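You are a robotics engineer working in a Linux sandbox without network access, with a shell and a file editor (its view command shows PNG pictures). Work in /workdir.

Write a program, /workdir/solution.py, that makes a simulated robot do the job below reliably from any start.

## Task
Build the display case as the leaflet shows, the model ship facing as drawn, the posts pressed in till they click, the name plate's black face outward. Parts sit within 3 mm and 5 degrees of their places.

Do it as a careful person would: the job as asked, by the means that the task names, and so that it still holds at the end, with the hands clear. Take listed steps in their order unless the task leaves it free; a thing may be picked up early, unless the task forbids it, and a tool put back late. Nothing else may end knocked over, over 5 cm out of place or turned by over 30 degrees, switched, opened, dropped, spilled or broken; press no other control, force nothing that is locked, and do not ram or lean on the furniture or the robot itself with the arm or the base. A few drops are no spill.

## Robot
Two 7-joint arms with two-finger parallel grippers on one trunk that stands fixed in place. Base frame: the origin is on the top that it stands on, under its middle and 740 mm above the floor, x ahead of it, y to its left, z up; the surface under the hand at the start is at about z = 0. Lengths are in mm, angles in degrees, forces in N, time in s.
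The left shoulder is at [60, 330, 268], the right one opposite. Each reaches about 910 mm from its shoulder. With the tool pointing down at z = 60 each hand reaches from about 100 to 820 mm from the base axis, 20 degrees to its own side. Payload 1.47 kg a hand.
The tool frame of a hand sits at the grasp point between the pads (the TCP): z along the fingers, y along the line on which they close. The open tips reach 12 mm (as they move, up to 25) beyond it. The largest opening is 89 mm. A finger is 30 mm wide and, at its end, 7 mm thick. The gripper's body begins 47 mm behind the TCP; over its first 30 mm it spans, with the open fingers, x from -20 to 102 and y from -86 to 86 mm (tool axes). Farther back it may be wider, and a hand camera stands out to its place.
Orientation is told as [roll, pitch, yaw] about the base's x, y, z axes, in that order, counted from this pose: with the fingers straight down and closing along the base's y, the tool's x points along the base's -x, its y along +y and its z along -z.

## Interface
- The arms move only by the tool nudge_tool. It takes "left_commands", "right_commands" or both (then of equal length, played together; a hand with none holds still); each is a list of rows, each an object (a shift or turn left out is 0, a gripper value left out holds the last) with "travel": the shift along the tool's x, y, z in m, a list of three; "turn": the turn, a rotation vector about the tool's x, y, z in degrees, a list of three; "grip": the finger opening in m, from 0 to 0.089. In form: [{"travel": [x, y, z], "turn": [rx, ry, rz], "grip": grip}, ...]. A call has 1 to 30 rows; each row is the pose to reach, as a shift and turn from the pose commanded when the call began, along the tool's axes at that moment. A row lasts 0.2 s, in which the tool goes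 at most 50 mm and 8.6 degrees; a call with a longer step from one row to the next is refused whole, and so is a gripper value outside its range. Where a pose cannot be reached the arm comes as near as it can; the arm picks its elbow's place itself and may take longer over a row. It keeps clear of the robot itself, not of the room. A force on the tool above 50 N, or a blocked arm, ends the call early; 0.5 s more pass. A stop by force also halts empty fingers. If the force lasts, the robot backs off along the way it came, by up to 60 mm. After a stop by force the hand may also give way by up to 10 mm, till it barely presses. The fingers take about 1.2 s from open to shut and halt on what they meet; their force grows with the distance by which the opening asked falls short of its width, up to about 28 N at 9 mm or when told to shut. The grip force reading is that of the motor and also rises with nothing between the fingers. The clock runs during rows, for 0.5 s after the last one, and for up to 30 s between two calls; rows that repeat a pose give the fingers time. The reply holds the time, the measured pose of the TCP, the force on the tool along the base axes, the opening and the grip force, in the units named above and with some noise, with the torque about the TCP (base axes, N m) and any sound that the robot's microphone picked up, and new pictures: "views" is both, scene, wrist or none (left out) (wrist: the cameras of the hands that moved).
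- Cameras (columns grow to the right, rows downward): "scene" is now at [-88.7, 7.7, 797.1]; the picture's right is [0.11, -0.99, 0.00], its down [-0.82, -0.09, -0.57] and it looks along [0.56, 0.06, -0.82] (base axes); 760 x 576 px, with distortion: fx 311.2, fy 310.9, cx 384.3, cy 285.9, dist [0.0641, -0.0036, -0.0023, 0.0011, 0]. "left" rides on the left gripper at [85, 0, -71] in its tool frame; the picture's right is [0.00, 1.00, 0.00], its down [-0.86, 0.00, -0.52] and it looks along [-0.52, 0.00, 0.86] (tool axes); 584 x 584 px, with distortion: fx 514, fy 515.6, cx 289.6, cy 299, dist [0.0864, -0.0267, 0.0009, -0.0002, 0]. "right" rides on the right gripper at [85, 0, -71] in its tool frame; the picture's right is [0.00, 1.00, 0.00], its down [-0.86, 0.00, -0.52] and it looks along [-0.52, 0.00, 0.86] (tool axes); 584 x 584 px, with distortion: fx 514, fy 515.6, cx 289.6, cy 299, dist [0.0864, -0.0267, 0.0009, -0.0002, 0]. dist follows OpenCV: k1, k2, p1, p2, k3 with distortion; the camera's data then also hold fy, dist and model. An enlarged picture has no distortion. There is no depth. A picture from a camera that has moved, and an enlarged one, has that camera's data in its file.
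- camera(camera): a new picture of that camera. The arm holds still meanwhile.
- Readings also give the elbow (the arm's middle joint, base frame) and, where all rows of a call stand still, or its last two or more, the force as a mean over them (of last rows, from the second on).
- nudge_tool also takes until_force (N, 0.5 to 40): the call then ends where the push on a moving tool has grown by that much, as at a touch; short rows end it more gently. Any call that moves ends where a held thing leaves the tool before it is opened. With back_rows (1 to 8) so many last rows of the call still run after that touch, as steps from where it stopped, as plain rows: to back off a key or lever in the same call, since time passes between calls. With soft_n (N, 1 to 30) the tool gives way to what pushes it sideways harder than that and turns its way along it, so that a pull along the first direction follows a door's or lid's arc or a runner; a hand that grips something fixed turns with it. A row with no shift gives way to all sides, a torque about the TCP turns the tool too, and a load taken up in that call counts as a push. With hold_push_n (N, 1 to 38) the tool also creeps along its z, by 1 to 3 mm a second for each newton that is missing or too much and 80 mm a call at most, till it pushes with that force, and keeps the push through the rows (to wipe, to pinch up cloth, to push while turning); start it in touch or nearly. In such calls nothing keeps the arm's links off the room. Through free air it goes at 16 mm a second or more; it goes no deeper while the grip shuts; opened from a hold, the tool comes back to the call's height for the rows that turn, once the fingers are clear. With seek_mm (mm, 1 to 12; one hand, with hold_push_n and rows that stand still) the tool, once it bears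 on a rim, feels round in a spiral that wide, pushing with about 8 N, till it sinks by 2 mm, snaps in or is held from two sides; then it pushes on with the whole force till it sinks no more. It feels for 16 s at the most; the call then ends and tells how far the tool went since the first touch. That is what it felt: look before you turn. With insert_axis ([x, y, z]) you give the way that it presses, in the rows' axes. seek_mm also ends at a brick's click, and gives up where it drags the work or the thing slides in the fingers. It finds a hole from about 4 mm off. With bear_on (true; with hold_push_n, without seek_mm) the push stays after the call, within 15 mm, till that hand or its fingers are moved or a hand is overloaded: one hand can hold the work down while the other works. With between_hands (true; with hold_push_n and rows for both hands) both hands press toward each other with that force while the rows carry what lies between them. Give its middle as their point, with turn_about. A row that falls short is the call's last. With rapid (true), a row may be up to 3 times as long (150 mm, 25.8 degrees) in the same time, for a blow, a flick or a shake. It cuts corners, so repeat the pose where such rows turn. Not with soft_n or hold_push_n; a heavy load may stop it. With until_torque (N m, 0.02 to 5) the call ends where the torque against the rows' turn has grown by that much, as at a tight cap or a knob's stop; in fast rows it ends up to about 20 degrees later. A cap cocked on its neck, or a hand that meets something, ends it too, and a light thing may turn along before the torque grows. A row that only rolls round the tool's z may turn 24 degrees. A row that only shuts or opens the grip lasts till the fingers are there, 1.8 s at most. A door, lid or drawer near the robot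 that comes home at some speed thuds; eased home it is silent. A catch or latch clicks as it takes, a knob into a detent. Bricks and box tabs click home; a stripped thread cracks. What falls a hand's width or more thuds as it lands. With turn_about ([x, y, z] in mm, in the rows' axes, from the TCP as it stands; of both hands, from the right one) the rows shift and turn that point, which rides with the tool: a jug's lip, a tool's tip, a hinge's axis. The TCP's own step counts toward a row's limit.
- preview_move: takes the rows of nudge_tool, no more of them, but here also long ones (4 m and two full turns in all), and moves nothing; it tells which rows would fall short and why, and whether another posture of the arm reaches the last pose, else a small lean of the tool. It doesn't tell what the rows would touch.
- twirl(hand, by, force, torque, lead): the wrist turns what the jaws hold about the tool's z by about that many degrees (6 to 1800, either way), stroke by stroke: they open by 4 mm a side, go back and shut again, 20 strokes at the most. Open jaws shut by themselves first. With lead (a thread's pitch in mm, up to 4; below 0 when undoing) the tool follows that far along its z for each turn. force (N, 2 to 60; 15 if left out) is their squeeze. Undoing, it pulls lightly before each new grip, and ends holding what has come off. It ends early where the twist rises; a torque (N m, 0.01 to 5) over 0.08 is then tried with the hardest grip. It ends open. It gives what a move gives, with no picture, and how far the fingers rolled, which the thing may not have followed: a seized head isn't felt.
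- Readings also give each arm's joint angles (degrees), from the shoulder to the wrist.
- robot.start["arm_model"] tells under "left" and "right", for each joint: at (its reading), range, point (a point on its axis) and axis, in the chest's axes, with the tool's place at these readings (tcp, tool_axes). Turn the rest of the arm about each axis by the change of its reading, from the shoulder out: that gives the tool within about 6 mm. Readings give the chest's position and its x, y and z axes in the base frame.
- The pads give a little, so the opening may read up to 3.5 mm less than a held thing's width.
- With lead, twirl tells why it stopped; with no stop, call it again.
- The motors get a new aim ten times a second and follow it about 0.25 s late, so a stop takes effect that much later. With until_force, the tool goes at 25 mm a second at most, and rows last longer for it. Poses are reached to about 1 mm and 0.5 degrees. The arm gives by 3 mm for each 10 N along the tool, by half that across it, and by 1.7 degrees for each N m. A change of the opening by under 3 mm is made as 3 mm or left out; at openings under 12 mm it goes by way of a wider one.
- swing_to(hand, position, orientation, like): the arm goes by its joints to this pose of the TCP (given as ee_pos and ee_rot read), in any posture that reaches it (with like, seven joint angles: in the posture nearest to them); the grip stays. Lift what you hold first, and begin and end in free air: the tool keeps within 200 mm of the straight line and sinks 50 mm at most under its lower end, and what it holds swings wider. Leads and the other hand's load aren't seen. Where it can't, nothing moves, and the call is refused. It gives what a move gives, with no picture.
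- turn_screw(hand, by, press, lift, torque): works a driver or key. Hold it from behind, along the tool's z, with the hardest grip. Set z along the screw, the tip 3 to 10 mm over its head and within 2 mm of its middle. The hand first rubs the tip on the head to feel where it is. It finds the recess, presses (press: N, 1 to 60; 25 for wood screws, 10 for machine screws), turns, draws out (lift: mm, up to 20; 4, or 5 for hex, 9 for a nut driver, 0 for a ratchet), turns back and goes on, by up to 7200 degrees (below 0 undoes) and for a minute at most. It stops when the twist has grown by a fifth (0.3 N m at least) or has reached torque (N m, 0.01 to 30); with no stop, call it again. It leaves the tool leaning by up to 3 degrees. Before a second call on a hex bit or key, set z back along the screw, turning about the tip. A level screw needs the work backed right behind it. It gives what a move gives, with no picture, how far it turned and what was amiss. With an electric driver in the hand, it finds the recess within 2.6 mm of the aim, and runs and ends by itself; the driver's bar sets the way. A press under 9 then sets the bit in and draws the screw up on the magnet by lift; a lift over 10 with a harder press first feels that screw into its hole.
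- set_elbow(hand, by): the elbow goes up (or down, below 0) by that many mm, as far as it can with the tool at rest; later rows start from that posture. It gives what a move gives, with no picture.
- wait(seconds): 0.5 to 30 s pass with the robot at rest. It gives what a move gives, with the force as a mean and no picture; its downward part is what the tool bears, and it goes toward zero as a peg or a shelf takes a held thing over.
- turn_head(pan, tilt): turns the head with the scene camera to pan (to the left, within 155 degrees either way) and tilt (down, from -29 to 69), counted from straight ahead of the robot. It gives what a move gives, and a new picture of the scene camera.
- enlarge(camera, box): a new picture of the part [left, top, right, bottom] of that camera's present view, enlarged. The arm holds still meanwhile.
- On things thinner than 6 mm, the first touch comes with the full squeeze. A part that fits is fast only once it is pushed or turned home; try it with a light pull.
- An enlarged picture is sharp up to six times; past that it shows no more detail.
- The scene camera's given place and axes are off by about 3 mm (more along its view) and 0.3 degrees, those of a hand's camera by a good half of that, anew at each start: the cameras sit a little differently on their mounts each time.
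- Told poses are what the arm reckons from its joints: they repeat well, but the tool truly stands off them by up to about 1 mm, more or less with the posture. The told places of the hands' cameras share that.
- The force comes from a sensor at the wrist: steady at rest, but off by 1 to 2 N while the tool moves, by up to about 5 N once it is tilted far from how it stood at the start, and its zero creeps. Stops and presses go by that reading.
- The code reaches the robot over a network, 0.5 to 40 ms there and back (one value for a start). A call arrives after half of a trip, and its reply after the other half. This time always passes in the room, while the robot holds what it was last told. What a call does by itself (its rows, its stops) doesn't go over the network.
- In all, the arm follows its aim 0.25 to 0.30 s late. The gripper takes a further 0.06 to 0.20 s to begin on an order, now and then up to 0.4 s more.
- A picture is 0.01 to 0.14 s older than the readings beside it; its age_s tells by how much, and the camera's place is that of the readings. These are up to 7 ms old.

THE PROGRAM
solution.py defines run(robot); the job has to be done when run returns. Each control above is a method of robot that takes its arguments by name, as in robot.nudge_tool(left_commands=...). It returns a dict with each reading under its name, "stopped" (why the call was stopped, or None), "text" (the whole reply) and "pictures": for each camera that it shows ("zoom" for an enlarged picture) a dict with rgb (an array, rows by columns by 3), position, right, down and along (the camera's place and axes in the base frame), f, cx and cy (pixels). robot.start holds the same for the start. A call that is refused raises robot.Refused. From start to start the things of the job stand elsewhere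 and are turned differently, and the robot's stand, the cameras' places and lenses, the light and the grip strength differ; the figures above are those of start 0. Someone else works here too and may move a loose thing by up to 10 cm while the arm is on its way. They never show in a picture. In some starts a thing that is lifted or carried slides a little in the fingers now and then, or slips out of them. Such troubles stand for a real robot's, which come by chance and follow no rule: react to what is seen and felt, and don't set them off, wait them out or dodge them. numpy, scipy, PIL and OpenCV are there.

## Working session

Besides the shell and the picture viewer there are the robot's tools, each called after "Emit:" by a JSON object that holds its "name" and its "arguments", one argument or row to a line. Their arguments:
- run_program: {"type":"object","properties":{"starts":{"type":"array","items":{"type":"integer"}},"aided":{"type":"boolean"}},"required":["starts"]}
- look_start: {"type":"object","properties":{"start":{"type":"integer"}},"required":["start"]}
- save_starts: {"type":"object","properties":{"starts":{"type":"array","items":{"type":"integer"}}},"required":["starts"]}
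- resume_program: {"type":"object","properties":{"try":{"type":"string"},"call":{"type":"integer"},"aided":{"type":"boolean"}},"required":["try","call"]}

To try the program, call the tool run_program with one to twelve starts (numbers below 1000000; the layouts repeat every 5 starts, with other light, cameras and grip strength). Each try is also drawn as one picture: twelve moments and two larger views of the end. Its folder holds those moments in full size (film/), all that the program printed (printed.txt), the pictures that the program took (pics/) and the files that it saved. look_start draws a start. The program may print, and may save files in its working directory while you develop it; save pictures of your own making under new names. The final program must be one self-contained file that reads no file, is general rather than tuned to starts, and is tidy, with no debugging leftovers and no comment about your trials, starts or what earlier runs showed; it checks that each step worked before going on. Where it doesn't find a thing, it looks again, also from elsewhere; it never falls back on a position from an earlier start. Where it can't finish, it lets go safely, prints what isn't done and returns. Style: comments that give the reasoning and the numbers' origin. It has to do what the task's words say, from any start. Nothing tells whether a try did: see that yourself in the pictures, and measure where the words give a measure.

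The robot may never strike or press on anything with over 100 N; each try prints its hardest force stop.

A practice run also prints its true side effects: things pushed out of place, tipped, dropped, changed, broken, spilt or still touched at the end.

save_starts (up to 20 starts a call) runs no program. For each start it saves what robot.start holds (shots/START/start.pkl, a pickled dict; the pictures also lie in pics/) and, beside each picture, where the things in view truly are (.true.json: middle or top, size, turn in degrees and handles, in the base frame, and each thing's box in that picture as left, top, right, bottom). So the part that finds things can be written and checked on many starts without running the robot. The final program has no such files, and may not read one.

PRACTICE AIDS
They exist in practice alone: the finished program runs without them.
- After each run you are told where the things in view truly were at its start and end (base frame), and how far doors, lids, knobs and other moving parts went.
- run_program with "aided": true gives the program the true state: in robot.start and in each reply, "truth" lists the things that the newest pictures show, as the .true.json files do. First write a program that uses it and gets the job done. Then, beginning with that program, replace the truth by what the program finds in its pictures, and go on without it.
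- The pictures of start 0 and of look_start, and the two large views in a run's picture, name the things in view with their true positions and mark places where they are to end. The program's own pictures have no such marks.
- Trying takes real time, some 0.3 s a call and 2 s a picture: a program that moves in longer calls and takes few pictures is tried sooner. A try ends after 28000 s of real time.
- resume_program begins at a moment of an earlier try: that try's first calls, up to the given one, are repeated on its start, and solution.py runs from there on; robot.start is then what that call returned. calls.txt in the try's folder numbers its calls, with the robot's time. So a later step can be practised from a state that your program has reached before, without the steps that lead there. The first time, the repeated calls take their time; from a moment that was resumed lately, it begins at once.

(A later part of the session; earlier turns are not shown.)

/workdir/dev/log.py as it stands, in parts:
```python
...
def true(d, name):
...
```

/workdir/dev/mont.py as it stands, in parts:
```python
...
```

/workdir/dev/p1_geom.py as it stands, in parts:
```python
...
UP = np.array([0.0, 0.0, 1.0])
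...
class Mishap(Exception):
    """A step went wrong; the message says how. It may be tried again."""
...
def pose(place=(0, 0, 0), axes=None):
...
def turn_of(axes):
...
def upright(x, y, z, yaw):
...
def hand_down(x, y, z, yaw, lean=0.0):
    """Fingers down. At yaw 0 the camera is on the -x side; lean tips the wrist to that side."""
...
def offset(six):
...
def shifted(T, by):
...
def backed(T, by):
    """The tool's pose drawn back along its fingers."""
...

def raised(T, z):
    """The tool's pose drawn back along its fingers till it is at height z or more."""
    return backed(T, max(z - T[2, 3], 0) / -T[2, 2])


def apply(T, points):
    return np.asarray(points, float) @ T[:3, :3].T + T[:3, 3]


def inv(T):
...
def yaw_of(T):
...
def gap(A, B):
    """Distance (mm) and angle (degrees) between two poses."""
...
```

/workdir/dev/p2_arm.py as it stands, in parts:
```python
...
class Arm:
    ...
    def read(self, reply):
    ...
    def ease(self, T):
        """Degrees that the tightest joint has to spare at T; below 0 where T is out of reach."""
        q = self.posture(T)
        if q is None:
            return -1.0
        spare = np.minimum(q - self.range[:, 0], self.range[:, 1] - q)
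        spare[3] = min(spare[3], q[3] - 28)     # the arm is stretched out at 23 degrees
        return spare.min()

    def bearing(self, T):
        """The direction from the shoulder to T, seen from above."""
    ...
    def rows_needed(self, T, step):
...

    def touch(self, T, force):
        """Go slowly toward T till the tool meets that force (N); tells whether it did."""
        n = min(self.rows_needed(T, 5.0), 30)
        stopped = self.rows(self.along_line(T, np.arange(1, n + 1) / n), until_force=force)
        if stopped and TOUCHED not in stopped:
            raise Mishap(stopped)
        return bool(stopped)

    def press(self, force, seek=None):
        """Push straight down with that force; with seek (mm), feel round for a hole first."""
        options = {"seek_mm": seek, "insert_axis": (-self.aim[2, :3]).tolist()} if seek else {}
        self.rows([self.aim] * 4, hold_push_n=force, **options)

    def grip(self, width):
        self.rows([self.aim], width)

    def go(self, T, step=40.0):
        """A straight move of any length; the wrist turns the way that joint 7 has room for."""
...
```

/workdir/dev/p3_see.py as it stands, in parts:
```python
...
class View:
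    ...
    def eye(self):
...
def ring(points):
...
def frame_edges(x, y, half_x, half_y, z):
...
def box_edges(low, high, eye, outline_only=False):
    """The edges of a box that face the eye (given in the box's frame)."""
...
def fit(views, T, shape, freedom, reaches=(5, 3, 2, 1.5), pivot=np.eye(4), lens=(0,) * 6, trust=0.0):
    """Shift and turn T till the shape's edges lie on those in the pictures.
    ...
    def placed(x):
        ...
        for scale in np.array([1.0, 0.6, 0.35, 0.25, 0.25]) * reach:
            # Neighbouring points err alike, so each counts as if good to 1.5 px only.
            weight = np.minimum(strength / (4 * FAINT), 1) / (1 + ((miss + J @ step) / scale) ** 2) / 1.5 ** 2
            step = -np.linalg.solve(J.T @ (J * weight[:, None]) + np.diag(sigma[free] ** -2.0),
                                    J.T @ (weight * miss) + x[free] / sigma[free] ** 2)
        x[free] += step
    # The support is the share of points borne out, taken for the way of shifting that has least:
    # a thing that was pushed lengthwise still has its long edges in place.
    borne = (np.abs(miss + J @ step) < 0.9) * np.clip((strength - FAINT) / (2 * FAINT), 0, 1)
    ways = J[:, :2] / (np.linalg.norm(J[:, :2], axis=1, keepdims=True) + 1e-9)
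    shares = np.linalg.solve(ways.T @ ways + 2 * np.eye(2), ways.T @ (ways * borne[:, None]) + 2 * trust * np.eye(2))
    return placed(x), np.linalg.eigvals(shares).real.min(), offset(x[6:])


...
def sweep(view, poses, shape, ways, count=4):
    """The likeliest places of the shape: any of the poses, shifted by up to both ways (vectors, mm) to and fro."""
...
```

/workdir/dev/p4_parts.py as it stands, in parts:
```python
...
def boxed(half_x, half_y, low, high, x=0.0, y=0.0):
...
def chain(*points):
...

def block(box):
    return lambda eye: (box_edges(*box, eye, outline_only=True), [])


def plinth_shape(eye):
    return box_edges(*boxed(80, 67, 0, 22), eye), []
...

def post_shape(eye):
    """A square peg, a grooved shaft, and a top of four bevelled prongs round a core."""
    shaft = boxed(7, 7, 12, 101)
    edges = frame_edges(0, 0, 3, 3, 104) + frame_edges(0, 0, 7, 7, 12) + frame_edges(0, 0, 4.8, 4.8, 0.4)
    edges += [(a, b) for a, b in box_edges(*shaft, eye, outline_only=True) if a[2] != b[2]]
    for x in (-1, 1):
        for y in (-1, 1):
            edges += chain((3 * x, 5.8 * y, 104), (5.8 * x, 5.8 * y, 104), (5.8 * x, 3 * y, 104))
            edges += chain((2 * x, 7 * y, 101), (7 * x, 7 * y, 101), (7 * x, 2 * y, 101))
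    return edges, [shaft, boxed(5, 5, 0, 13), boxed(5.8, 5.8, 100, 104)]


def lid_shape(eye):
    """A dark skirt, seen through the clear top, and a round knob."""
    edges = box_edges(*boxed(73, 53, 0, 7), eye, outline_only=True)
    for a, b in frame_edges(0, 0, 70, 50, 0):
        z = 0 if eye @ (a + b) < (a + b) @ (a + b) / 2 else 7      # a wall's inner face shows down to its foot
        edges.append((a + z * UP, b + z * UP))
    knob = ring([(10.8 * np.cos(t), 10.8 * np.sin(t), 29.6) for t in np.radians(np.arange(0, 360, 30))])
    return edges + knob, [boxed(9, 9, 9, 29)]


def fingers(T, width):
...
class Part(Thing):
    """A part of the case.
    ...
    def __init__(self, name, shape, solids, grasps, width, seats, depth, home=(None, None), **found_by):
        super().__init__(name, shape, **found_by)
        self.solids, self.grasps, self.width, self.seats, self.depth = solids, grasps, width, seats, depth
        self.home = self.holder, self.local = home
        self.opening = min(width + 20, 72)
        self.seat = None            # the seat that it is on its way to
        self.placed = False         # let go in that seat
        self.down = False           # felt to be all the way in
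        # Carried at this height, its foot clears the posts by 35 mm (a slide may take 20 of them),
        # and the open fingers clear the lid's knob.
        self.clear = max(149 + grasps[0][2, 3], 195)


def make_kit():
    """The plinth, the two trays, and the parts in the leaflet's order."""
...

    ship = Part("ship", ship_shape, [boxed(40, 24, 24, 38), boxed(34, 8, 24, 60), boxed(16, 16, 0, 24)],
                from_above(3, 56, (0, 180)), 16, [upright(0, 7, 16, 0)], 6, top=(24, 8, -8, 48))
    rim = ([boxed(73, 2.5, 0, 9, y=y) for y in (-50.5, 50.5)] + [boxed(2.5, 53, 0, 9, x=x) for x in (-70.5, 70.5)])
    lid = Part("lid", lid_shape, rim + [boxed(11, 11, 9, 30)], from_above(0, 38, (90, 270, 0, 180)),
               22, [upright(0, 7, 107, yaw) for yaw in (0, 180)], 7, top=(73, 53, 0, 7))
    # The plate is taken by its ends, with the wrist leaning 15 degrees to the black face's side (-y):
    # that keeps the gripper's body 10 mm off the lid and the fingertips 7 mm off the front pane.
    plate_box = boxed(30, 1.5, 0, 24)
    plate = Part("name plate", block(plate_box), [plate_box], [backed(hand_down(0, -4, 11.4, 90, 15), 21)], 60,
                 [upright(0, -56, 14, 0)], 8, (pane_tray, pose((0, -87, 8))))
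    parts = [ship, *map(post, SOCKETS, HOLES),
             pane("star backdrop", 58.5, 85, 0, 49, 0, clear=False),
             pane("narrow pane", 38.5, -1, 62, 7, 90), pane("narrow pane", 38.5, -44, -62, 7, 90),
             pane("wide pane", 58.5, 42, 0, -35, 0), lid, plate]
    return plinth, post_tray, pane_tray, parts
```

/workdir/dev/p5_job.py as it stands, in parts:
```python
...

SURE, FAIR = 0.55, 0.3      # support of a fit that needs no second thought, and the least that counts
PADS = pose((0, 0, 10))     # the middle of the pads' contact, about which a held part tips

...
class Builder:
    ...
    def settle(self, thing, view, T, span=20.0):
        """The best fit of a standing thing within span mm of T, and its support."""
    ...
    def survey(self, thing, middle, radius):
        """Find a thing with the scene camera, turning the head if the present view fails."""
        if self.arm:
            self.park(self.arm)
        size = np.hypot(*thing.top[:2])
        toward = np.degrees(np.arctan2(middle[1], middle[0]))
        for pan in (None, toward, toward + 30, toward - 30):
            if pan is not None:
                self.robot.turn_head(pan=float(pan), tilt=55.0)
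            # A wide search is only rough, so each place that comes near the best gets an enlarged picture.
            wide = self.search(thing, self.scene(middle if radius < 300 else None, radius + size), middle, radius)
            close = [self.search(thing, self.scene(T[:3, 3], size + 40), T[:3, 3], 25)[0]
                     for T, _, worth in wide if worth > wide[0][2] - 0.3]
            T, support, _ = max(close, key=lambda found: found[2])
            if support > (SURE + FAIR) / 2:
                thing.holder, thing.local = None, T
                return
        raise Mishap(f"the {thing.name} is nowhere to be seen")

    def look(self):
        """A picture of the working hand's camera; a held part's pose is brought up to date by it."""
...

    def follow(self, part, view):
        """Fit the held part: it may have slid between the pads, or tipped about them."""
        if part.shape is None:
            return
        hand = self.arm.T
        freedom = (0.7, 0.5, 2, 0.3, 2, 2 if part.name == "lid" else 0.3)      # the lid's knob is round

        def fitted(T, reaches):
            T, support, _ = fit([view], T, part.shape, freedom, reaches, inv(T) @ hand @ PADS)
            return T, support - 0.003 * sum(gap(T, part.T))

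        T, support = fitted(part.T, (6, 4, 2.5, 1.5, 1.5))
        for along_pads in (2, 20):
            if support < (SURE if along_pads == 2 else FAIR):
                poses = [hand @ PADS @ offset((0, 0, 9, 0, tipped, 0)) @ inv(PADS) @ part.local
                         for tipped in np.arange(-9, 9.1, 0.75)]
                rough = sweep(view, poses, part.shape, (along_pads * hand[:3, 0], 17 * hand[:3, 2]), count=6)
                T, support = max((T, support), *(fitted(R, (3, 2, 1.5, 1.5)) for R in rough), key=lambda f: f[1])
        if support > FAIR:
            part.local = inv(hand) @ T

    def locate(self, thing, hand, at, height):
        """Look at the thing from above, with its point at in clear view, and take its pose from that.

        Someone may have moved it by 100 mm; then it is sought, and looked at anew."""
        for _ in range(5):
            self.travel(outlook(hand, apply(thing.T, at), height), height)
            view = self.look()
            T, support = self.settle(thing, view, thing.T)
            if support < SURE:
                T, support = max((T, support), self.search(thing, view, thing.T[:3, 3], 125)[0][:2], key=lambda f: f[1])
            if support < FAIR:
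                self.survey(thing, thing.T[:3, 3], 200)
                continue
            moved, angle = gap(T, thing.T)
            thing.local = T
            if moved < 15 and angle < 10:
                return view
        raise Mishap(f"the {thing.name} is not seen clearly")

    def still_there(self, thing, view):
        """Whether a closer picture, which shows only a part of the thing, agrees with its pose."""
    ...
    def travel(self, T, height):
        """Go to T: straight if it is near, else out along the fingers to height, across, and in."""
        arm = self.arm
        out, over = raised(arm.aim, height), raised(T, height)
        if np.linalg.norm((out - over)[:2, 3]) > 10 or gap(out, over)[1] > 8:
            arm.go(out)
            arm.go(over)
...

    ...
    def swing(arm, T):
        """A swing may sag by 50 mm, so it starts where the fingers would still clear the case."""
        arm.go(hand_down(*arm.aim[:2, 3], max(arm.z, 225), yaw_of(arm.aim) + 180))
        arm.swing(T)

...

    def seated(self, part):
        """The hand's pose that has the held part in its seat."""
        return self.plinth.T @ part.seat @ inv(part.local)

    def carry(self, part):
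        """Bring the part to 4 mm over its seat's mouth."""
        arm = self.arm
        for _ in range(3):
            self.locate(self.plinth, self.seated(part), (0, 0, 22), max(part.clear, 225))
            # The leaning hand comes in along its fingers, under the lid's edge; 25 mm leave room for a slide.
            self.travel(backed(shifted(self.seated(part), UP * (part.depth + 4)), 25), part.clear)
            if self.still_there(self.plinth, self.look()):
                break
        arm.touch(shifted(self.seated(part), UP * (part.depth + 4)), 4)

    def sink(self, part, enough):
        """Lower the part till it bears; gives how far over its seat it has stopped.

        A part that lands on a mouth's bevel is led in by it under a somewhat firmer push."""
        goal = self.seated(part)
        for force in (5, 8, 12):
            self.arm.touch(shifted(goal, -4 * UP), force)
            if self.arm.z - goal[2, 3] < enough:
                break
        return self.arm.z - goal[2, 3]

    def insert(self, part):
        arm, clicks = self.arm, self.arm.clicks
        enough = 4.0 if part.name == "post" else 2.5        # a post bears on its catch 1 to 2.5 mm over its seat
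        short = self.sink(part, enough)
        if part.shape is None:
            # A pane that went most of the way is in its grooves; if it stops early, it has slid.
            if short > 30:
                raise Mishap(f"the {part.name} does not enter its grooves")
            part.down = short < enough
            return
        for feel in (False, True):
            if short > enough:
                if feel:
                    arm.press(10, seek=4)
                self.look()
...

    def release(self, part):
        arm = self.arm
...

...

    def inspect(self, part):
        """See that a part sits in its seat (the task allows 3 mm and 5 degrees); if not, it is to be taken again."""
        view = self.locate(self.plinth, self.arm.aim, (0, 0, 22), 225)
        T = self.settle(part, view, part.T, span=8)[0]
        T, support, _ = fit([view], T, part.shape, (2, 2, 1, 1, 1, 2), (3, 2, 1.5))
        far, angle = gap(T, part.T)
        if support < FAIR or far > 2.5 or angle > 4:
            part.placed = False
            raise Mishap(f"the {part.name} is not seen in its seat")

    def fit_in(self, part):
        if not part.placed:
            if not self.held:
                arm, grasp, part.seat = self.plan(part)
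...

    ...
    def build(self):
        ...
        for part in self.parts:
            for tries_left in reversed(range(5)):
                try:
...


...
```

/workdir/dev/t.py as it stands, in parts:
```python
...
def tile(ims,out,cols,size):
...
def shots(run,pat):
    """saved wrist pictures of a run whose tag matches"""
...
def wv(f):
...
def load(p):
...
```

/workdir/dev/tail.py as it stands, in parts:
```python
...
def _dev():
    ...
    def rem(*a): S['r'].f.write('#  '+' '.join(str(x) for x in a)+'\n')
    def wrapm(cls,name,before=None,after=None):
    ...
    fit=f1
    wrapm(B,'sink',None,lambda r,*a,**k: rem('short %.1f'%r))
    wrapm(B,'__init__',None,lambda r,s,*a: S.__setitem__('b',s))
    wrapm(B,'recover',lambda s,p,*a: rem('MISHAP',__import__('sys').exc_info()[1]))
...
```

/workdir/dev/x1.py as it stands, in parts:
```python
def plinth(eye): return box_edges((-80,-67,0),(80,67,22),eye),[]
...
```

View /tmp/m.png

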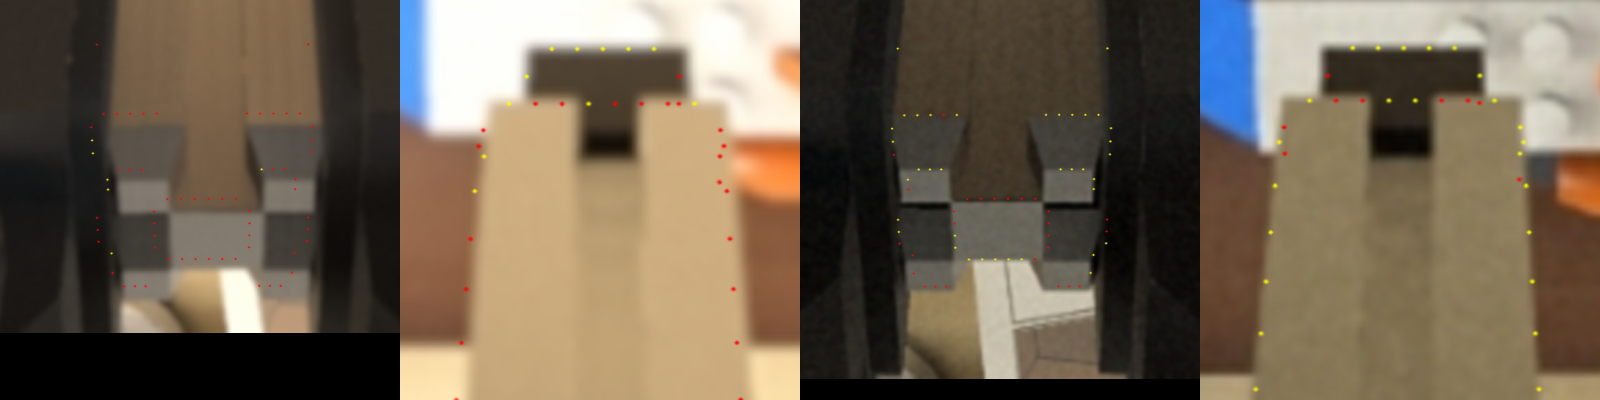

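```bash
cd /workdir; python3 - <<'EOF'
import re
s=open('dev/p4_parts.py').read()
old=s[s.index('def post_shape'):s.index('def lid_shape')]
new='''def post_shape(eye):
    """A square peg, a grooved shaft, and a top of four bevelled prongs round a core."""
    shaft = boxed(7, 7, 12, 101)
    edges = frame_edges(0, 0, 3, 3, 104) + frame_edges(0, 0, 5, 5, 0.6)
    edges += [(a, b) for a, b in box_edges(*shaft, eye, outline_only=True) if a[2] != b[2]]
    for x in (-1, 1):
        for y in (-1, 1):
            edges += chain((3 * x, 6 * y, 104), (6 * x, 6 * y, 104), (6 * x, 3 * y, 104))
            for z in (12, 101):
                edges += chain((2 * x, 7 * y, z), (7 * x, 7 * y, z)) if eye[1] * y > 7 else []
                edges += chain((7 * x, 2 * y, z), (7 * x, 7 * y, z)) if eye[0] * x > 7 else []
    return edges, [shaft, boxed(5, 5, 0, 13), boxed(6, 6, 100, 104)]


def plate_shape(eye):
    """A brass plate with bevelled edges and, on its front (-y), a black label."""
    edges = box_edges(*boxed(29.8, 1.3, 0.2, 24), eye, outline_only=True)
    label = ring([(-28.1, -1.5, 10), (28.1, -1.5, 10), (28.1, -1.5, 22), (-28.1, -1.5, 22)])
    return edges + (label if eye[1] < -1.5 else []), []


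'''
s=s.replace(old,new)
s=s.replace('''def block(box):
    return lambda eye: (box_edges(*box, eye, outline_only=True), [])


''','')
s=s.replace('''    plate_box = boxed(30, 1.5, 0, 24)
    plate = Part("name plate", block(plate_box), [plate_box], [backed(hand_down(0, -4, 11.4, 90, 15), 21)], 60,''','''    plate = Part("name plate", plate_shape, [boxed(30, 1.5, 0, 24)], [backed(hand_down(0, -4, 11.4, 90, 15), 21)], 60,''')
open('dev/p4_parts.py','w').write(s)

s=open('dev/p3_see.py').read()
s=s.replace('''    borne = (np.abs(miss + J @ step) < 0.9) * np.clip''','''    near = max(0.9, 0.25 * views[0].f[0] / np.linalg.norm(placed(x)[:3, 3] - views[0].eye))    # pixels, or 0.25 mm
    borne = (np.abs(miss + J @ step) < near) * np.clip''')
open('dev/p3_see.py','w').write(s)
EOF
cat > /tmp/q2.py <<'EOF'
exec(open('/workdir/dev/t.py').read())
B=Builder.__new__(Builder); B.plinth,B.post_tray,B.pane_tray,B.parts=make_kit()
rows={}
for r in (12,16,17,18,19,20,21,22,23):
    fs=sorted(glob.glob(f'/workdir/runs/015_start{r}/v*.pk')); last=''; k=0
    for f in fs:
        p=pickle.load(open(f,'rb')); tag=p['tag']
        if tag.startswith('carry') and tag[6:] in('post','ship','lid','name plate'):
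            k=0 if last.startswith('pick') else k+1
            p,v=wv(f[:-3]); name=tag[6:]; hand=p['T']
            if k==0:
                T=min((W for n,W in p['world'].items() if re.fullmatch(name+r'\d+',n)),key=lambda T:np.linalg.norm(T[:2,3]-hand[:2,3])); local=inv(hand)@T
            if k<2:
                T=hand@local
                t=min((x for x in p['truth'] if name in x['name'] and 'tray' not in x['name']),key=lambda x:np.linalg.norm(np.array(x['centre'])-T[:3,3]))
                if abs(t['foot_top_z'][0]-T[2,3])<1.6 and t['tilt']<2 or name=='name plate': rows.setdefault(name,[]).append((v,T,hand,r))
        last=tag
for name,l in rows.items():
    part=next(x for x in B.parts if x.name==name)
    for fr in ((0.7,0.5,2,0.3,2,0.3),(0.35,0.5,1,0.3,1,0.3),(0.3,0.5,0.6,0.2,0.5,0.3)):
        out=[]
        for v,T,hand,r in l:
            pads=hand_down(*(hand@PADS)[:3,3],yaw_of(hand)+180)
            U,s,_=fit([v],T,part.shape,fr,(6,4,2.5,1.5,1.5),inv(T)@pads)
            out.append(np.r_[pads[:3,:3].T@(U-T)[:3,3],pads[:3,:3].T@turn_of(U@inv(T)),s])
        out=np.array(out); print(name,len(l),'mean',out.mean(0),'sd',out.std(0),'min s %.2f'%out[:,6].min())
EOF
python3 /tmp/q2.py
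```

```text
post 67 mean [ 0.24  0.09 -0.38  0.05  0.09  0.    0.73] sd [0.29 0.15 0.22 0.12 0.2  0.02 0.06] min s 0.46
post 67 mean [ 0.19  0.09 -0.31  0.05  0.12  0.    0.72] sd [0.26 0.15 0.2  0.12 0.18 0.02 0.06] min s 0.46
post 67 mean [ 0.12  0.11 -0.29  0.03  0.1   0.    0.71] sd [0.17 0.17 0.19 0.09 0.12 0.02 0.06] min s 0.45
lid 16 mean [ 0.06  0.13 -0.25  0.01  0.03 -0.03  0.73] sd [0.18 0.2  0.17 0.07 0.1  0.13 0.05] min s 0.63
lid 16 mean [ 0.05  0.13 -0.24  0.01  0.02 -0.03  0.73] sd [0.17 0.2  0.17 0.07 0.09 0.13 0.05] min s 0.62
lid 16 mean [ 0.04  0.12 -0.23  0.01  0.01 -0.03  0.73] sd [0.16 0.2  0.16 0.06 0.08 0.13 0.05] min s 0.63
name plate 16 mean [ 0.34  0.14 -0.3   0.03  0.66 -0.04  0.86] sd [0.34 0.17 0.22 0.14 0.39 0.11 0.06] min s 0.70
name plate 16 mean [ 0.27  0.14 -0.28  0.03  0.5  -0.04  0.85] sd [0.26 0.17 0.21 0.14 0.32 0.11 0.08] min s 0.65
name plate 16 mean [ 0.16  0.15 -0.25  0.01  0.21 -0.04  0.85] sd [0.18 0.16 0.2  0.07 0.13 0.12 0.08] min s 0.65
ship 16 mean [-0.1   0.09  0.07 -0.01 -0.4   0.04  0.64] sd [0.52 0.23 0.34 0.09 0.43 0.07 0.07] min s 0.51
ship 16 mean [-0.17  0.07  0.14  0.01 -0.42  0.04  0.62] sd [0.35 0.23 0.2  0.08 0.38 0.07 0.1 ] min s 0.42
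ship 16 mean [-0.06  0.08  0.05  0.   -0.29  0.05  0.62] sd [0.26 0.19 0.15 0.04 0.24 0.07 0.08] min s 0.44
```

```bash
cd /workdir; for r in 17 20; do awk '/# pick name/{f=1} f' runs/015_start$r/log.txt | grep -v -E 'camera|wait' | sed -E 's/ t=[0-9.]+//; s/F=.*gf=[0-9.]+//; s/, /,/g' | cut -c1-230 | grep -v -E '^#  (settle|fit|follow)' | tail -32; echo; done
```

```text
344 nudge r  n=1 [-0.2,-1.3,-0.2] g=None | p=[553.9,-97.8,225.0] r=[-0.2,-0.1,-179.1]  q=[25,14,0,99,0,66,24]  
347 nudge r  n=5 [19.5,0.2,30.0] g=None | p=[573.5,-98.4,195.4] r=[-0.3,-14.9,-179.1]  q=[21,31,0,77,5,85,20]  
348 nudge r  n=6 [0.2,1.0,116.2] g=None | p=[543.8,-98.7,82.8] r=[-0.3,-14.9,-179.1]  q=[22,32,1,95,5,66,19]  
351 nudge r  n=1 [-0.0,1.4,4.9] g=None | p=[542.0,-100.2,78.4] r=[-0.2,-15.0,179.6]  q=[22,32,1,95,6,65,20]  
352 nudge r {'until_force': 8} n=9 [0.2,0.1,40.0] g=None | p=[532.2,-100.2,39.0] r=[-0.2,-15.0,179.6]  q=[22,34,1,99,6,59,20]  
353 nudge r  n=1 [0.0,0.0,0.0] g=0.0 | p=[532.4,-100.2,39.2] r=[-0.3,-15.0,179.6]  q=[22,34,1,99,6,59,20]  
354 nudge r  n=6 [-5.2,-0.0,-19.3] g=None | p=[532.2,-100.3,59.5] r=[-0.3,-15.0,179.6]  q=[22,32,1,99,6,62,20]  
# carry name plate
355 nudge r  n=8 [-0.0,0.0,-171.4] g=None | p=[576.6,-100.6,224.7] r=[-0.2,-15.0,179.6]  q=[20,31,1,72,5,89,21]  
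356 nudge r  n=9 [-102.2,-214.2,27.5] g=None | p=[471.9,114.4,224.6] r=[0.2,-0.2,164.3]  q=[44,27,4,80,-1,72,64]  
357 nudge r  n=1 [0.1,0.1,-0.2] g=None | p=[471.9,114.4,224.7] r=[0.1,-0.2,164.3]  q=[44,27,4,80,-1,72,63]  
360 nudge r  n=5 [73.9,0.3,30.0] g=None | p=[543.7,93.3,195.2] r=[-0.1,-14.0,163.9]  q=[34,47,5,52,7,88,53]  
361 nudge r  n=6 [-0.2,0.0,116.3] g=None | p=[516.3,101.7,81.4] r=[0.0,-13.9,163.9]  q=[35,46,5,72,7,68,52]  
364 nudge r {'until_force': 4} n=5 [0.2,-0.1,24.9] g=None | p=[511.1,103.2,57.6] r=[0.3,-14.4,163.9]  q=[35,48,6,74,7,66,52]  
# insert name plate
365 nudge r {'until_force': 5} n=4 [4.0,0.0,15.5] g=None | p=[510.5,103.7,52.1] r=[0.3,-14.4,163.7]  q=[35,48,6,74,7,65,52] stopped in row 4 (right hand): the force on the tool changed by as much as was asked; the commanded pose n
366 nudge r {'until_force': 8} n=3 [2.6,0.0,10.0] g=None | p=[510.4,103.6,52.1] r=[0.3,-14.4,163.6]  q=[35,48,6,74,8,65,52] stopped in row 3 (right hand): the force on the tool changed by as much as was asked; the commanded pose n
367 nudge r {'until_force': 12} n=3 [2.6,0.0,10.0] g=None | p=[510.4,103.4,50.6] r=[0.4,-14.3,163.7]  q=[35,48,6,74,7,65,52] stopped in row 3 (right hand): the force on the tool changed by as much as was asked; the commanded pose 
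#  short 4.8
370 nudge r {'hold_push_n': 10,'seek_mm': 4,'insert_axis': [0.2492587482153311,-0.0022494794732615853,0.9684343118044846]} n=4 [0.0,0.0,0.0] g=None | p=[510.5,102.8,43.7] r=[0.7,-14.8,163.5]  q=[35,49,6,73,8,65,52] stopped in row 
373 nudge r  n=1 [0.0,0.0,0.0] g=0.072 | p=[510.6,103.0,43.7] r=[0.7,-14.8,163.5]  q=[35,49,6,73,8,65,52]  
374 nudge r  n=6 [0.0,-0.0,-45.0] g=None | p=[521.7,100.1,87.6] r=[0.6,-14.7,163.5]  q=[35,47,5,69,7,71,52]  
# inspect name plate
375 nudge r  n=7 [0.0,0.0,-141.9] g=None | p=[558.2,90.8,229.0] r=[0.0,-14.2,163.5]  q=[34,57,5,29,6,101,54] stopped in row 7 (right hand): the arm was blocked (upper arm on something outside); the commanded pose is now the measur
#  MISHAP stopped in row 7 (right hand): the arm was blocked (upper arm on something outside); the commanded pose is now the measured one
# recover name plate
376 nudge r  n=1 [0.0,0.0,0.0] g=0.072 | p=[558.9,90.5,231.5] r=[-0.1,-14.2,163.5]  q=[34,57,5,28,6,102,55]  ['the right upper arm leant on something,up to 45 N','hardest press of base,trunk or arm so far: 53 N']
# inspect name plate
377 nudge r  n=6 [-85.9,2.7,25.9] g=None | p=[471.0,113.0,225.1] r=[-0.1,0.1,163.5]  q=[44,26,3,81,-1,71,64]  ['the right upper arm leant on something,up to 45 N','hardest press of base,trunk or arm so far: 53 N']
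378 nudge r  n=1 [0.2,-0.7,0.1] g=None | p=[472.2,114.3,224.6] r=[0.0,0.0,163.5]  q=[44,27,3,81,-1,71,64]  ['hardest press of base,trunk or arm so far: 53 N']
381 swing r {'hand': 'right'} | p=[450.8,-419.8,330.2] r=[0.2,-0.1,-179.8]  q=[17,-17,-25,115,-7,79,-6]  ['hardest press of base,trunk or arm so far: 53 N']
#  cpu 64

379 nudge r  n=6 [-5.2,-0.0,-19.3] g=None | p=[540.4,-209.7,60.2] r=[-0.1,-15.0,-176.8]  q=[16,28,-3,105,4,60,6]  
# carry name plate
380 nudge r  n=8 [0.0,0.0,-171.1] g=None | p=[583.9,-207.2,224.6] r=[-0.1,-15.1,-176.8]  q=[14,26,-3,80,3,88,7]  
381 nudge r  n=10 [-104.6,-224.8,28.3] g=None | p=[463.6,10.9,224.9] r=[0.0,0.0,-174.8]  q=[33,11,6,103,-1,65,36]  
384 nudge r  n=6 [74.4,0.4,30.0] g=None | p=[537.3,17.2,194.2] r=[0.1,-13.8,-174.8]  q=[29,36,6,69,3,85,29]  
385 nudge r  n=6 [0.1,-0.1,115.5] g=None | p=[509.9,15.1,82.8] r=[0.1,-13.8,-174.8]  q=[30,37,6,87,3,67,28]  
388 nudge r {'until_force': 4} n=6 [2.7,0.2,26.3] g=None | p=[506.4,14.9,57.0] r=[0.0,-20.7,-174.8]  q=[28,44,7,80,5,73,27]  
# insert name plate
389 nudge r {'until_force': 5} n=4 [5.6,0.1,15.1] g=None | p=[506.2,14.8,45.1] r=[-0.1,-20.7,-174.7]  q=[28,45,7,81,5,72,26] stopped in row 4 (right hand): the force on the tool changed by as much as was asked; the commanded pose 
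#  short 0.6
390 nudge r  n=1 [0.0,0.0,0.0] g=0.072 | p=[506.2,14.8,45.0] r=[-0.1,-20.7,-174.7]  q=[28,45,7,81,5,72,26]  
391 nudge r  n=6 [0.0,0.0,-45.0] g=None | p=[522.1,16.2,87.3] r=[-0.1,-20.7,-174.7]  q=[28,44,7,74,5,79,27]  
# inspect name plate
#  MISHAP the right hand cannot reach [574.  20. 225.]
# recover name plate
392 nudge r  n=1 [0.0,0.0,0.0] g=0.072 | p=[522.0,16.2,87.1] r=[-0.1,-20.7,-174.7]  q=[28,45,7,74,5,79,27]  
393 nudge r  n=6 [-0.0,-0.0,-115.2] g=None | p=[563.3,19.6,194.6] r=[-0.1,-20.7,-174.7]  q=[28,55,6,37,4,105,28]  
# inspect name plate
#  MISHAP the right hand cannot reach [574.  20. 225.]
# recover name plate
394 nudge r  n=1 [0.0,0.0,0.0] g=0.072 | p=[563.3,19.5,194.5] r=[-0.1,-20.7,-174.7]  q=[28,55,6,37,4,105,28]  
395 nudge r  n=1 [-0.0,0.0,-0.2] g=None | p=[563.3,19.5,194.6] r=[-0.1,-20.7,-174.7]  q=[28,55,6,37,4,105,28]  
# inspect name plate
#  MISHAP the right hand cannot reach [574.  20. 225.]
# recover name plate
396 nudge r  n=1 [0.0,0.0,0.0] g=0.072 | p=[563.2,19.5,194.6] r=[-0.1,-20.7,-174.7]  q=[28,55,6,37,4,105,28]  
# inspect name plate
#  MISHAP the right hand cannot reach [574.  20. 225.]
# recover name plate
397 nudge r  n=1 [0.0,0.0,0.0] g=0.072 | p=[563.3,19.5,194.6] r=[-0.1,-20.7,-174.7]  q=[28,55,6,37,4,105,28]  
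# inspect name plate
#  cpu 64
```

```bash
cd /workdir; python3 - <<'EOF'
import json
for k in range(5):
    j=json.load(open(f'shots/{k}/pics/000_scene.true.json'))['things']
    print(k,[(t['name'][:9],t['centre'][:2],t['yaw']) for t in j if t['name'] in('display case leaflet','plinth','post tray','pane tray')])
EOF
ls runs/015_start17/film; grep -h -o -E "'the [a-z]+ [a-z ]+ (leant|struck|hit)[^']*'" runs/01[1-5]*/log.txt | sort | uniq -c; grep -l "leant" runs/01*/log.txt; python3 dev/mont.py /tmp/m.png 2 760 runs/015_start17/film/*11* runs/015_start17/film/*12* 2>&1 | tail -1
```

```text
0 [('plinth', [438.0, 8.0], 95.0), ('pane tray', [444.0, -214.0], 93.0), ('post tray', [454.0, 264.0], 87.0), ('display c', [188.0, 60.0], 90.0)]
1 [('plinth', [480.0, 190.0], 42.0), ('display c', [322.0, 489.0], 55.0), ('pane tray', [265.0, 2.0], 56.0), ('post tray', [631.0, 362.0], 48.0)]
2 [('plinth', [447.0, 121.0], 74.0), ('post tray', [434.0, 362.0], 89.0), ('pane tray', [435.0, -101.0], 91.0), ('display c', [165.0, -9.0], 90.0)]
3 [('plinth', [408.0, 36.0], 96.0), ('post tray', [454.0, 263.0], 89.0), ('pane tray', [446.0, -207.0], 88.0), ('display c', [178.0, 38.0], 95.0)]
4 [('plinth', [395.0, -6.0], 93.0), ('post tray', [428.0, 256.0], 85.0), ('pane tray', [443.0, -222.0], 86.0), ('display c', [164.0, -40.0], 90.0)]
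00_0s.png
01_16s.png
02_31s.png
03_54s.png
04_89s.png
05_127s.png
06_178s.png
07_248s.png
08_346s.png
09_406s.png
10_474s.png
11_538s.png
      2 'the right upper arm leant on something, up to 24 N'
      2 'the right upper arm leant on something, up to 45 N'
      1 'the right upper arm leant on something, up to 54 N'
runs/015_start12/log.txt
runs/015_start17/log.txt
```

```bash
cd /workdir; grep -B3 "leant" runs/015_start12/log.txt | sed -E 's/ t=[0-9.]+//; s/F=.*gf=[0-9.]+//; s/, /,/g' | cut -c1-250; python3 dev/mont.py /tmp/m.png 2 760 runs/015_start17/film/10* runs/015_start17/film/11*
```

```text
392 nudge r  n=1 [0.0,0.0,0.0] g=0.072 | p=[506.8,107.4,45.7] r=[0.3,-15.4,161.2]  q=[35,49,6,74,9,64,54]  
393 nudge r  n=7 [-0.0,0.0,-45.0] g=None | p=[518.5,104.0,88.7] r=[0.2,-15.4,161.2]  q=[34,47,6,70,8,71,54]  
# inspect name plate
394 nudge r  n=7 [-0.0,-0.0,-141.5] g=None | p=[555.2,91.0,226.5] r=[0.1,-15.5,161.2]  q=[33,55,6,34,7,99,56]  ['the right upper arm leant on something,up to 24 N']
395 nudge r  n=6 [-87.1,0.6,25.1] g=None | p=[468.3,120.7,224.6] r=[-0.1,0.2,161.3]  q=[45,27,3,80,-1,71,67]  ['the right upper arm leant on something,up to 24 N']
```

View /tmp/m.png

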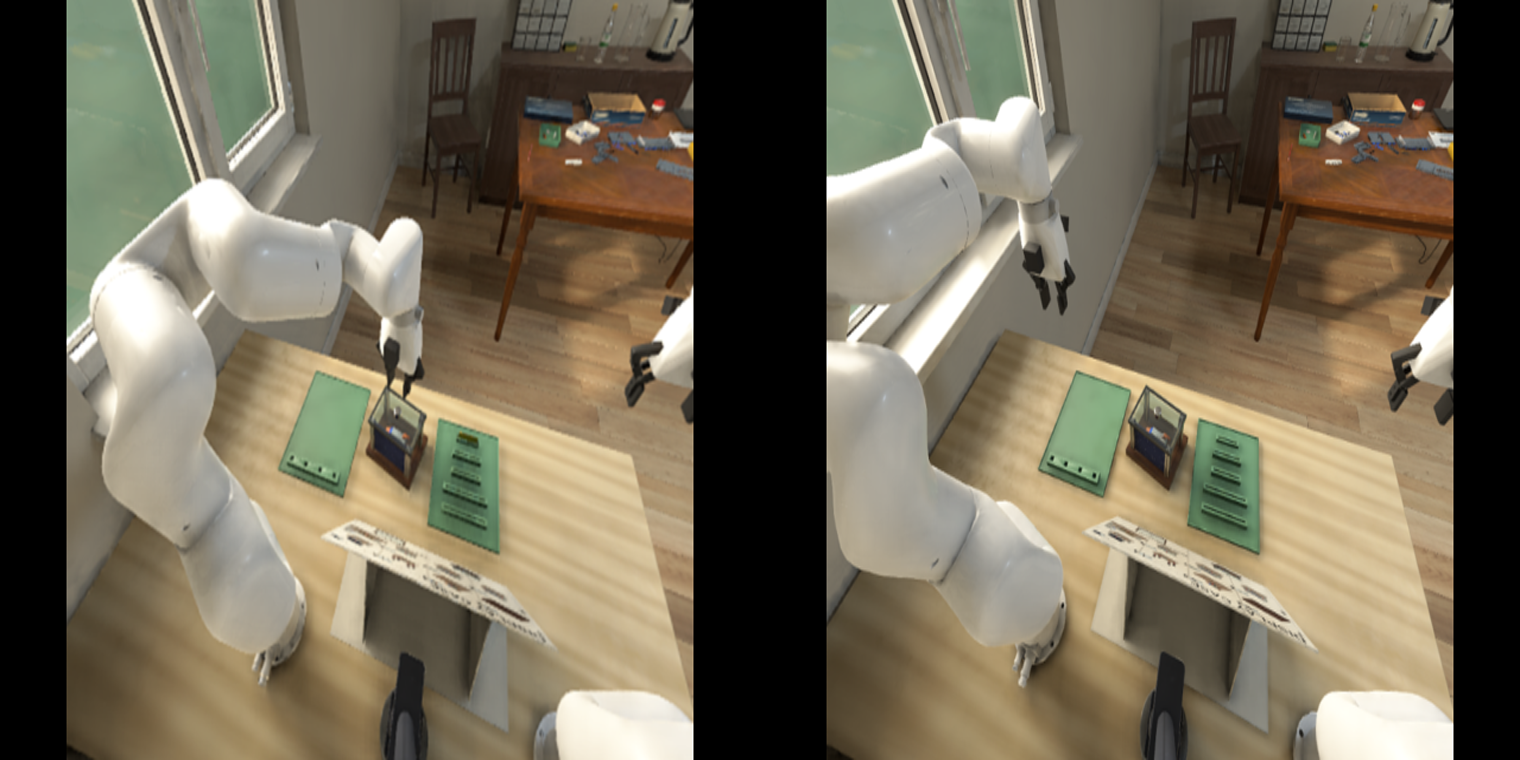

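```bash
cd /workdir; python3 - <<'EOF'
def sub(f,old,new,n=1):
    s=open(f).read(); assert s.count(old)>=1,(f,old); 
    if n==1: assert s.count(old)==1,(f,old)
    open(f,'w').write(s.replace(old,new))
def between(f,a,b,new):
    s=open(f).read(); i=s.index(a); j=s.index(b,i); open(f,'w').write(s[:i]+new+s[j:])
G,A,S,P,J=['dev/p%s.py'%x for x in ('1_geom','2_arm','3_see','4_parts','5_job')]
between(G,'def raised','def apply','''def raised(T, z):
    """The tool's pose with the fingers straight down, lifted to height z if it is lower."""
    return hand_down(*T[:2, 3], max(T[2, 3], z), yaw_of(T) + 180)


''')
sub(A,'''        spare[3] = min(spare[3], q[3] - 28)     # the arm is stretched out at 23 degrees
''','''        spare[3] = min(spare[3], q[3] - 28)     # the arm is stretched out at 23 degrees
        if q[0] > 30:                           # reaching across, a low upper arm nears the leaflet's corner
            spare[1] = min(spare[1], 58 - q[1])
''')
sub(A,'''    def touch(self, T, force):
        """Go slowly toward T till the tool meets that force (N); tells whether it did."""
        n = min(self.rows_needed(T, 5.0), 30)''','''    def touch(self, T, force, step=5.0):
        """Go slowly toward T till the tool meets that force (N); tells whether it did."""
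        n = min(self.rows_needed(T, step), 30)''')
between(A,'    def press(','    def grip','''    def press(self, force):
        self.rows([self.aim] * 4, hold_push_n=force)

''')
between(J,'    def follow(','    def locate','''    def follow(self, part, view):
        """Fit the held part: it may have slid down between the pads, or tipped about them."""
        if part.shape is None:
            return
        pads = raised(self.arm.T @ PADS, 0)
        spins = np.arange(-12, 12.1, 1.5) if part.name == "lid" else [0]        # the lid's knob is round

        def fitted(T, reaches):
            # One picture tells little along its line of sight; what settles that is that things slide downward.
            freedom = (0.35, 0.5, 1.5, 0.3, 0.8, 2 if len(spins) > 1 else 0.3)
            T, support, _ = fit([view], T, part.shape, freedom, reaches, inv(T) @ pads)
            return T, support - 0.003 * sum(gap(T, part.T))

        T, support = fitted(part.T, (6, 4, 2.5, 1.5, 1.5))
        for aside, tips in ((2, np.arange(-9, 9.1, 1.0)), (15, np.arange(-24, 24.1, 1.5))):
            if support < (SURE if aside == 2 else DOUBTFUL):
                poses = [pads @ offset((0, 0, 9, 0, tip, 0)) @ upright(0, 0, 0, spin) @ inv(pads) @ part.T
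                         for tip in tips for spin in (spins if aside == 2 else [0])]
                rough = sweep(view, poses, part.shape, (aside * pads[:3, 0], 17 * UP), count=6)
                T, support = max((T, support), *(fitted(R, (3, 2, 1.5, 1.5)) for R in rough), key=lambda f: f[1])
        if support > FAIR:
            part.local = inv(self.arm.T) @ T

''')
sub(J,'''SURE, FAIR = 0.55, 0.3      # support of a fit that needs no second thought, and the least that counts
''','''SURE, DOUBTFUL, FAIR = 0.55, 0.42, 0.3      # support of a fit: beyond doubt, worth a wider search, the least that counts
ASIDE = [(0, 0), (0, 1.2), (0, -1.2), (1.2, 0), (-1.2, 0), (0, 2.4), (0, -2.4)]     # a mouth leads in from 1.2 mm off
''')
sub(J,'(SURE + FAIR) / 2','DOUBTFUL')
sub(J,'''        arm.go(hand_down(*arm.aim[:2, 3], max(arm.z, 225), yaw_of(arm.aim) + 180))''','''        arm.go(raised(arm.aim, 225))''')
sub(J,'''        """Go to T: straight if it is near, else out along the fingers to height, across, and in."""''','''        """Go to T: straight if it is near, else up to height, across, and down."""''')
sub(J,'''        if np.linalg.norm((out - over)[:2, 3]) > 10 or gap(out, over)[1] > 8:''','''        if np.linalg.norm((out - over)[:2, 3]) > 10 or gap(out, over)[1] > 8:''')
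between(J,'    def seated(','    def release','''    def seated(self, part):
        """The hand's pose that has the held part in its seat; after each miss, a little to another side."""
        return self.plinth.T @ part.seat @ pose((*ASIDE[part.misses % len(ASIDE)], 0)) @ inv(part.local)

    def carry(self, part):
        """Bring the part to 4 mm over its seat's mouth."""
        arm = self.arm
        for _ in range(3):
            self.locate(self.plinth, self.seated(part), (0, 0, 22), max(part.clear, 225))
            # The leaning hand comes in along its fingers, under the lid's edge; 25 mm leave room for a slide.
            self.travel(backed(shifted(self.seated(part), UP * (part.depth + 4)), 25), part.clear)
            if self.still_there(self.plinth, self.look()):
                break
        arm.touch(shifted(self.seated(part), UP * (part.depth + 4)), 4)

    def insert(self, part):
        """Lower the part till it bears. One that lands on the mouth's bevel is led in by a firmer push."""
        arm, clicks = self.arm, self.arm.clicks
        enough = 4.0 if part.name == "post" else 2.5        # a post bears on its catch 1 to 2.5 mm over its seat

        def short():
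            return arm.z - self.seated(part)[2, 3]

        for force in (5, 8, 12) if part.shape else (5, 7):      # more would tip a pane, unseen, in the fingers
            if short() > enough:
                arm.touch(shifted(self.seated(part), -4 * UP), force, step=3)
        if short() > enough:
            self.look()     # it may only have slid in the fingers
        # A pane that went most of the way is in its grooves, and pressing on its top will tell the rest.
        if short() > (enough if part.shape else 35):
            part.misses += 1
            raise Mishap(f"the {part.name} stops {short():.0f} mm over its seat")
        part.down = short() < enough
        if part.name == "post":
            for force in (14, 18, 22):
                if arm.clicks == clicks:
                    arm.press(force)
            part.down = arm.clicks > clicks

''')
between(J,'    def inspect(','    def fit_in','''    def inspect(self, part):
        """See that a part sits in its seat (the task allows 3 mm and 5 degrees); if not, it is to be taken again."""
        for plinth_moved in (False, True):
            view = self.locate(self.plinth, self.arm.aim, (0, 0, 22), 225) if plinth_moved else self.look()
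            T = self.settle(part, view, part.T, span=12)[0]
            T, support, _ = fit([view], T, part.shape, (2, 2, 1, 1, 1, 2), (3, 2, 1.5))
            far, angle = gap(T, part.T)
            if support > FAIR and far < 2.5 and angle < 4:
                return
        part.placed = False
        raise Mishap(f"the {part.name} is not seen in its seat")

''')
sub(J,'reversed(range(5))','reversed(range(9))')
sub(P,'''        self.placed = False ''','''        self.misses = 0             # how often it has landed on that seat's rim
        self.placed = False ''')
sub('dev/tail.py',"""    wrapm(B,'sink',None,lambda r,*a,**k: rem('short %.1f'%r))\n""","""    wrapm(B,'insert',None,lambda r,s,p: rem('short %.1f'%(s.arm.z-s.seated(p)[2,3])))\n""")
EOF
grep -n "raised" dev/p5_job.py; dev/mk
```

```text
115:        pads = raised(self.arm.T @ PADS, 0)
184:        out, over = raised(arm.aim, height), raised(T, height)
192:        arm.go(raised(arm.aim, 200))
203:        arm.go(raised(arm.aim, 225))
211:            poses = ends + [raised(T, part.clear) for T in ends]
381:            arm.go(raised(arm.aim, part.clear))
```

```bash
cd /workdir; sed -i 's/part.down = short() < enough/part.down = abs(short()) < enough/' dev/p5_job.py; dev/mk; python3 - <<'EOF'
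exec(open('/workdir/dev/t.py').read())
a=shots('015_start13','wide'); print(a[-4:], sorted(glob.glob('runs/015_start13/s*.png'))[-2:])
b=shots('015_start18','carry (wide|lid)'); print(b)
ims=[cv2.imread(f+'.png') for f in (a[-3],a[-1],b[0],b[1],b[2])]+[cv2.imread(sorted(glob.glob('runs/015_start13/s*.png'))[-1])]
tile(ims,'/tmp/m.png',3,(500,500))
EOF
```

```text
['/workdir/runs/015_start13/v355', '/workdir/runs/015_start13/v359', '/workdir/runs/015_start13/v370', '/workdir/runs/015_start13/v374'] ['runs/015_start13/s025.png', 'runs/015_start13/s027.png']
['/workdir/runs/015_start18/v323', '/workdir/runs/015_start18/v327', '/workdir/runs/015_start18/v360', '/workdir/runs/015_start18/v364']
```

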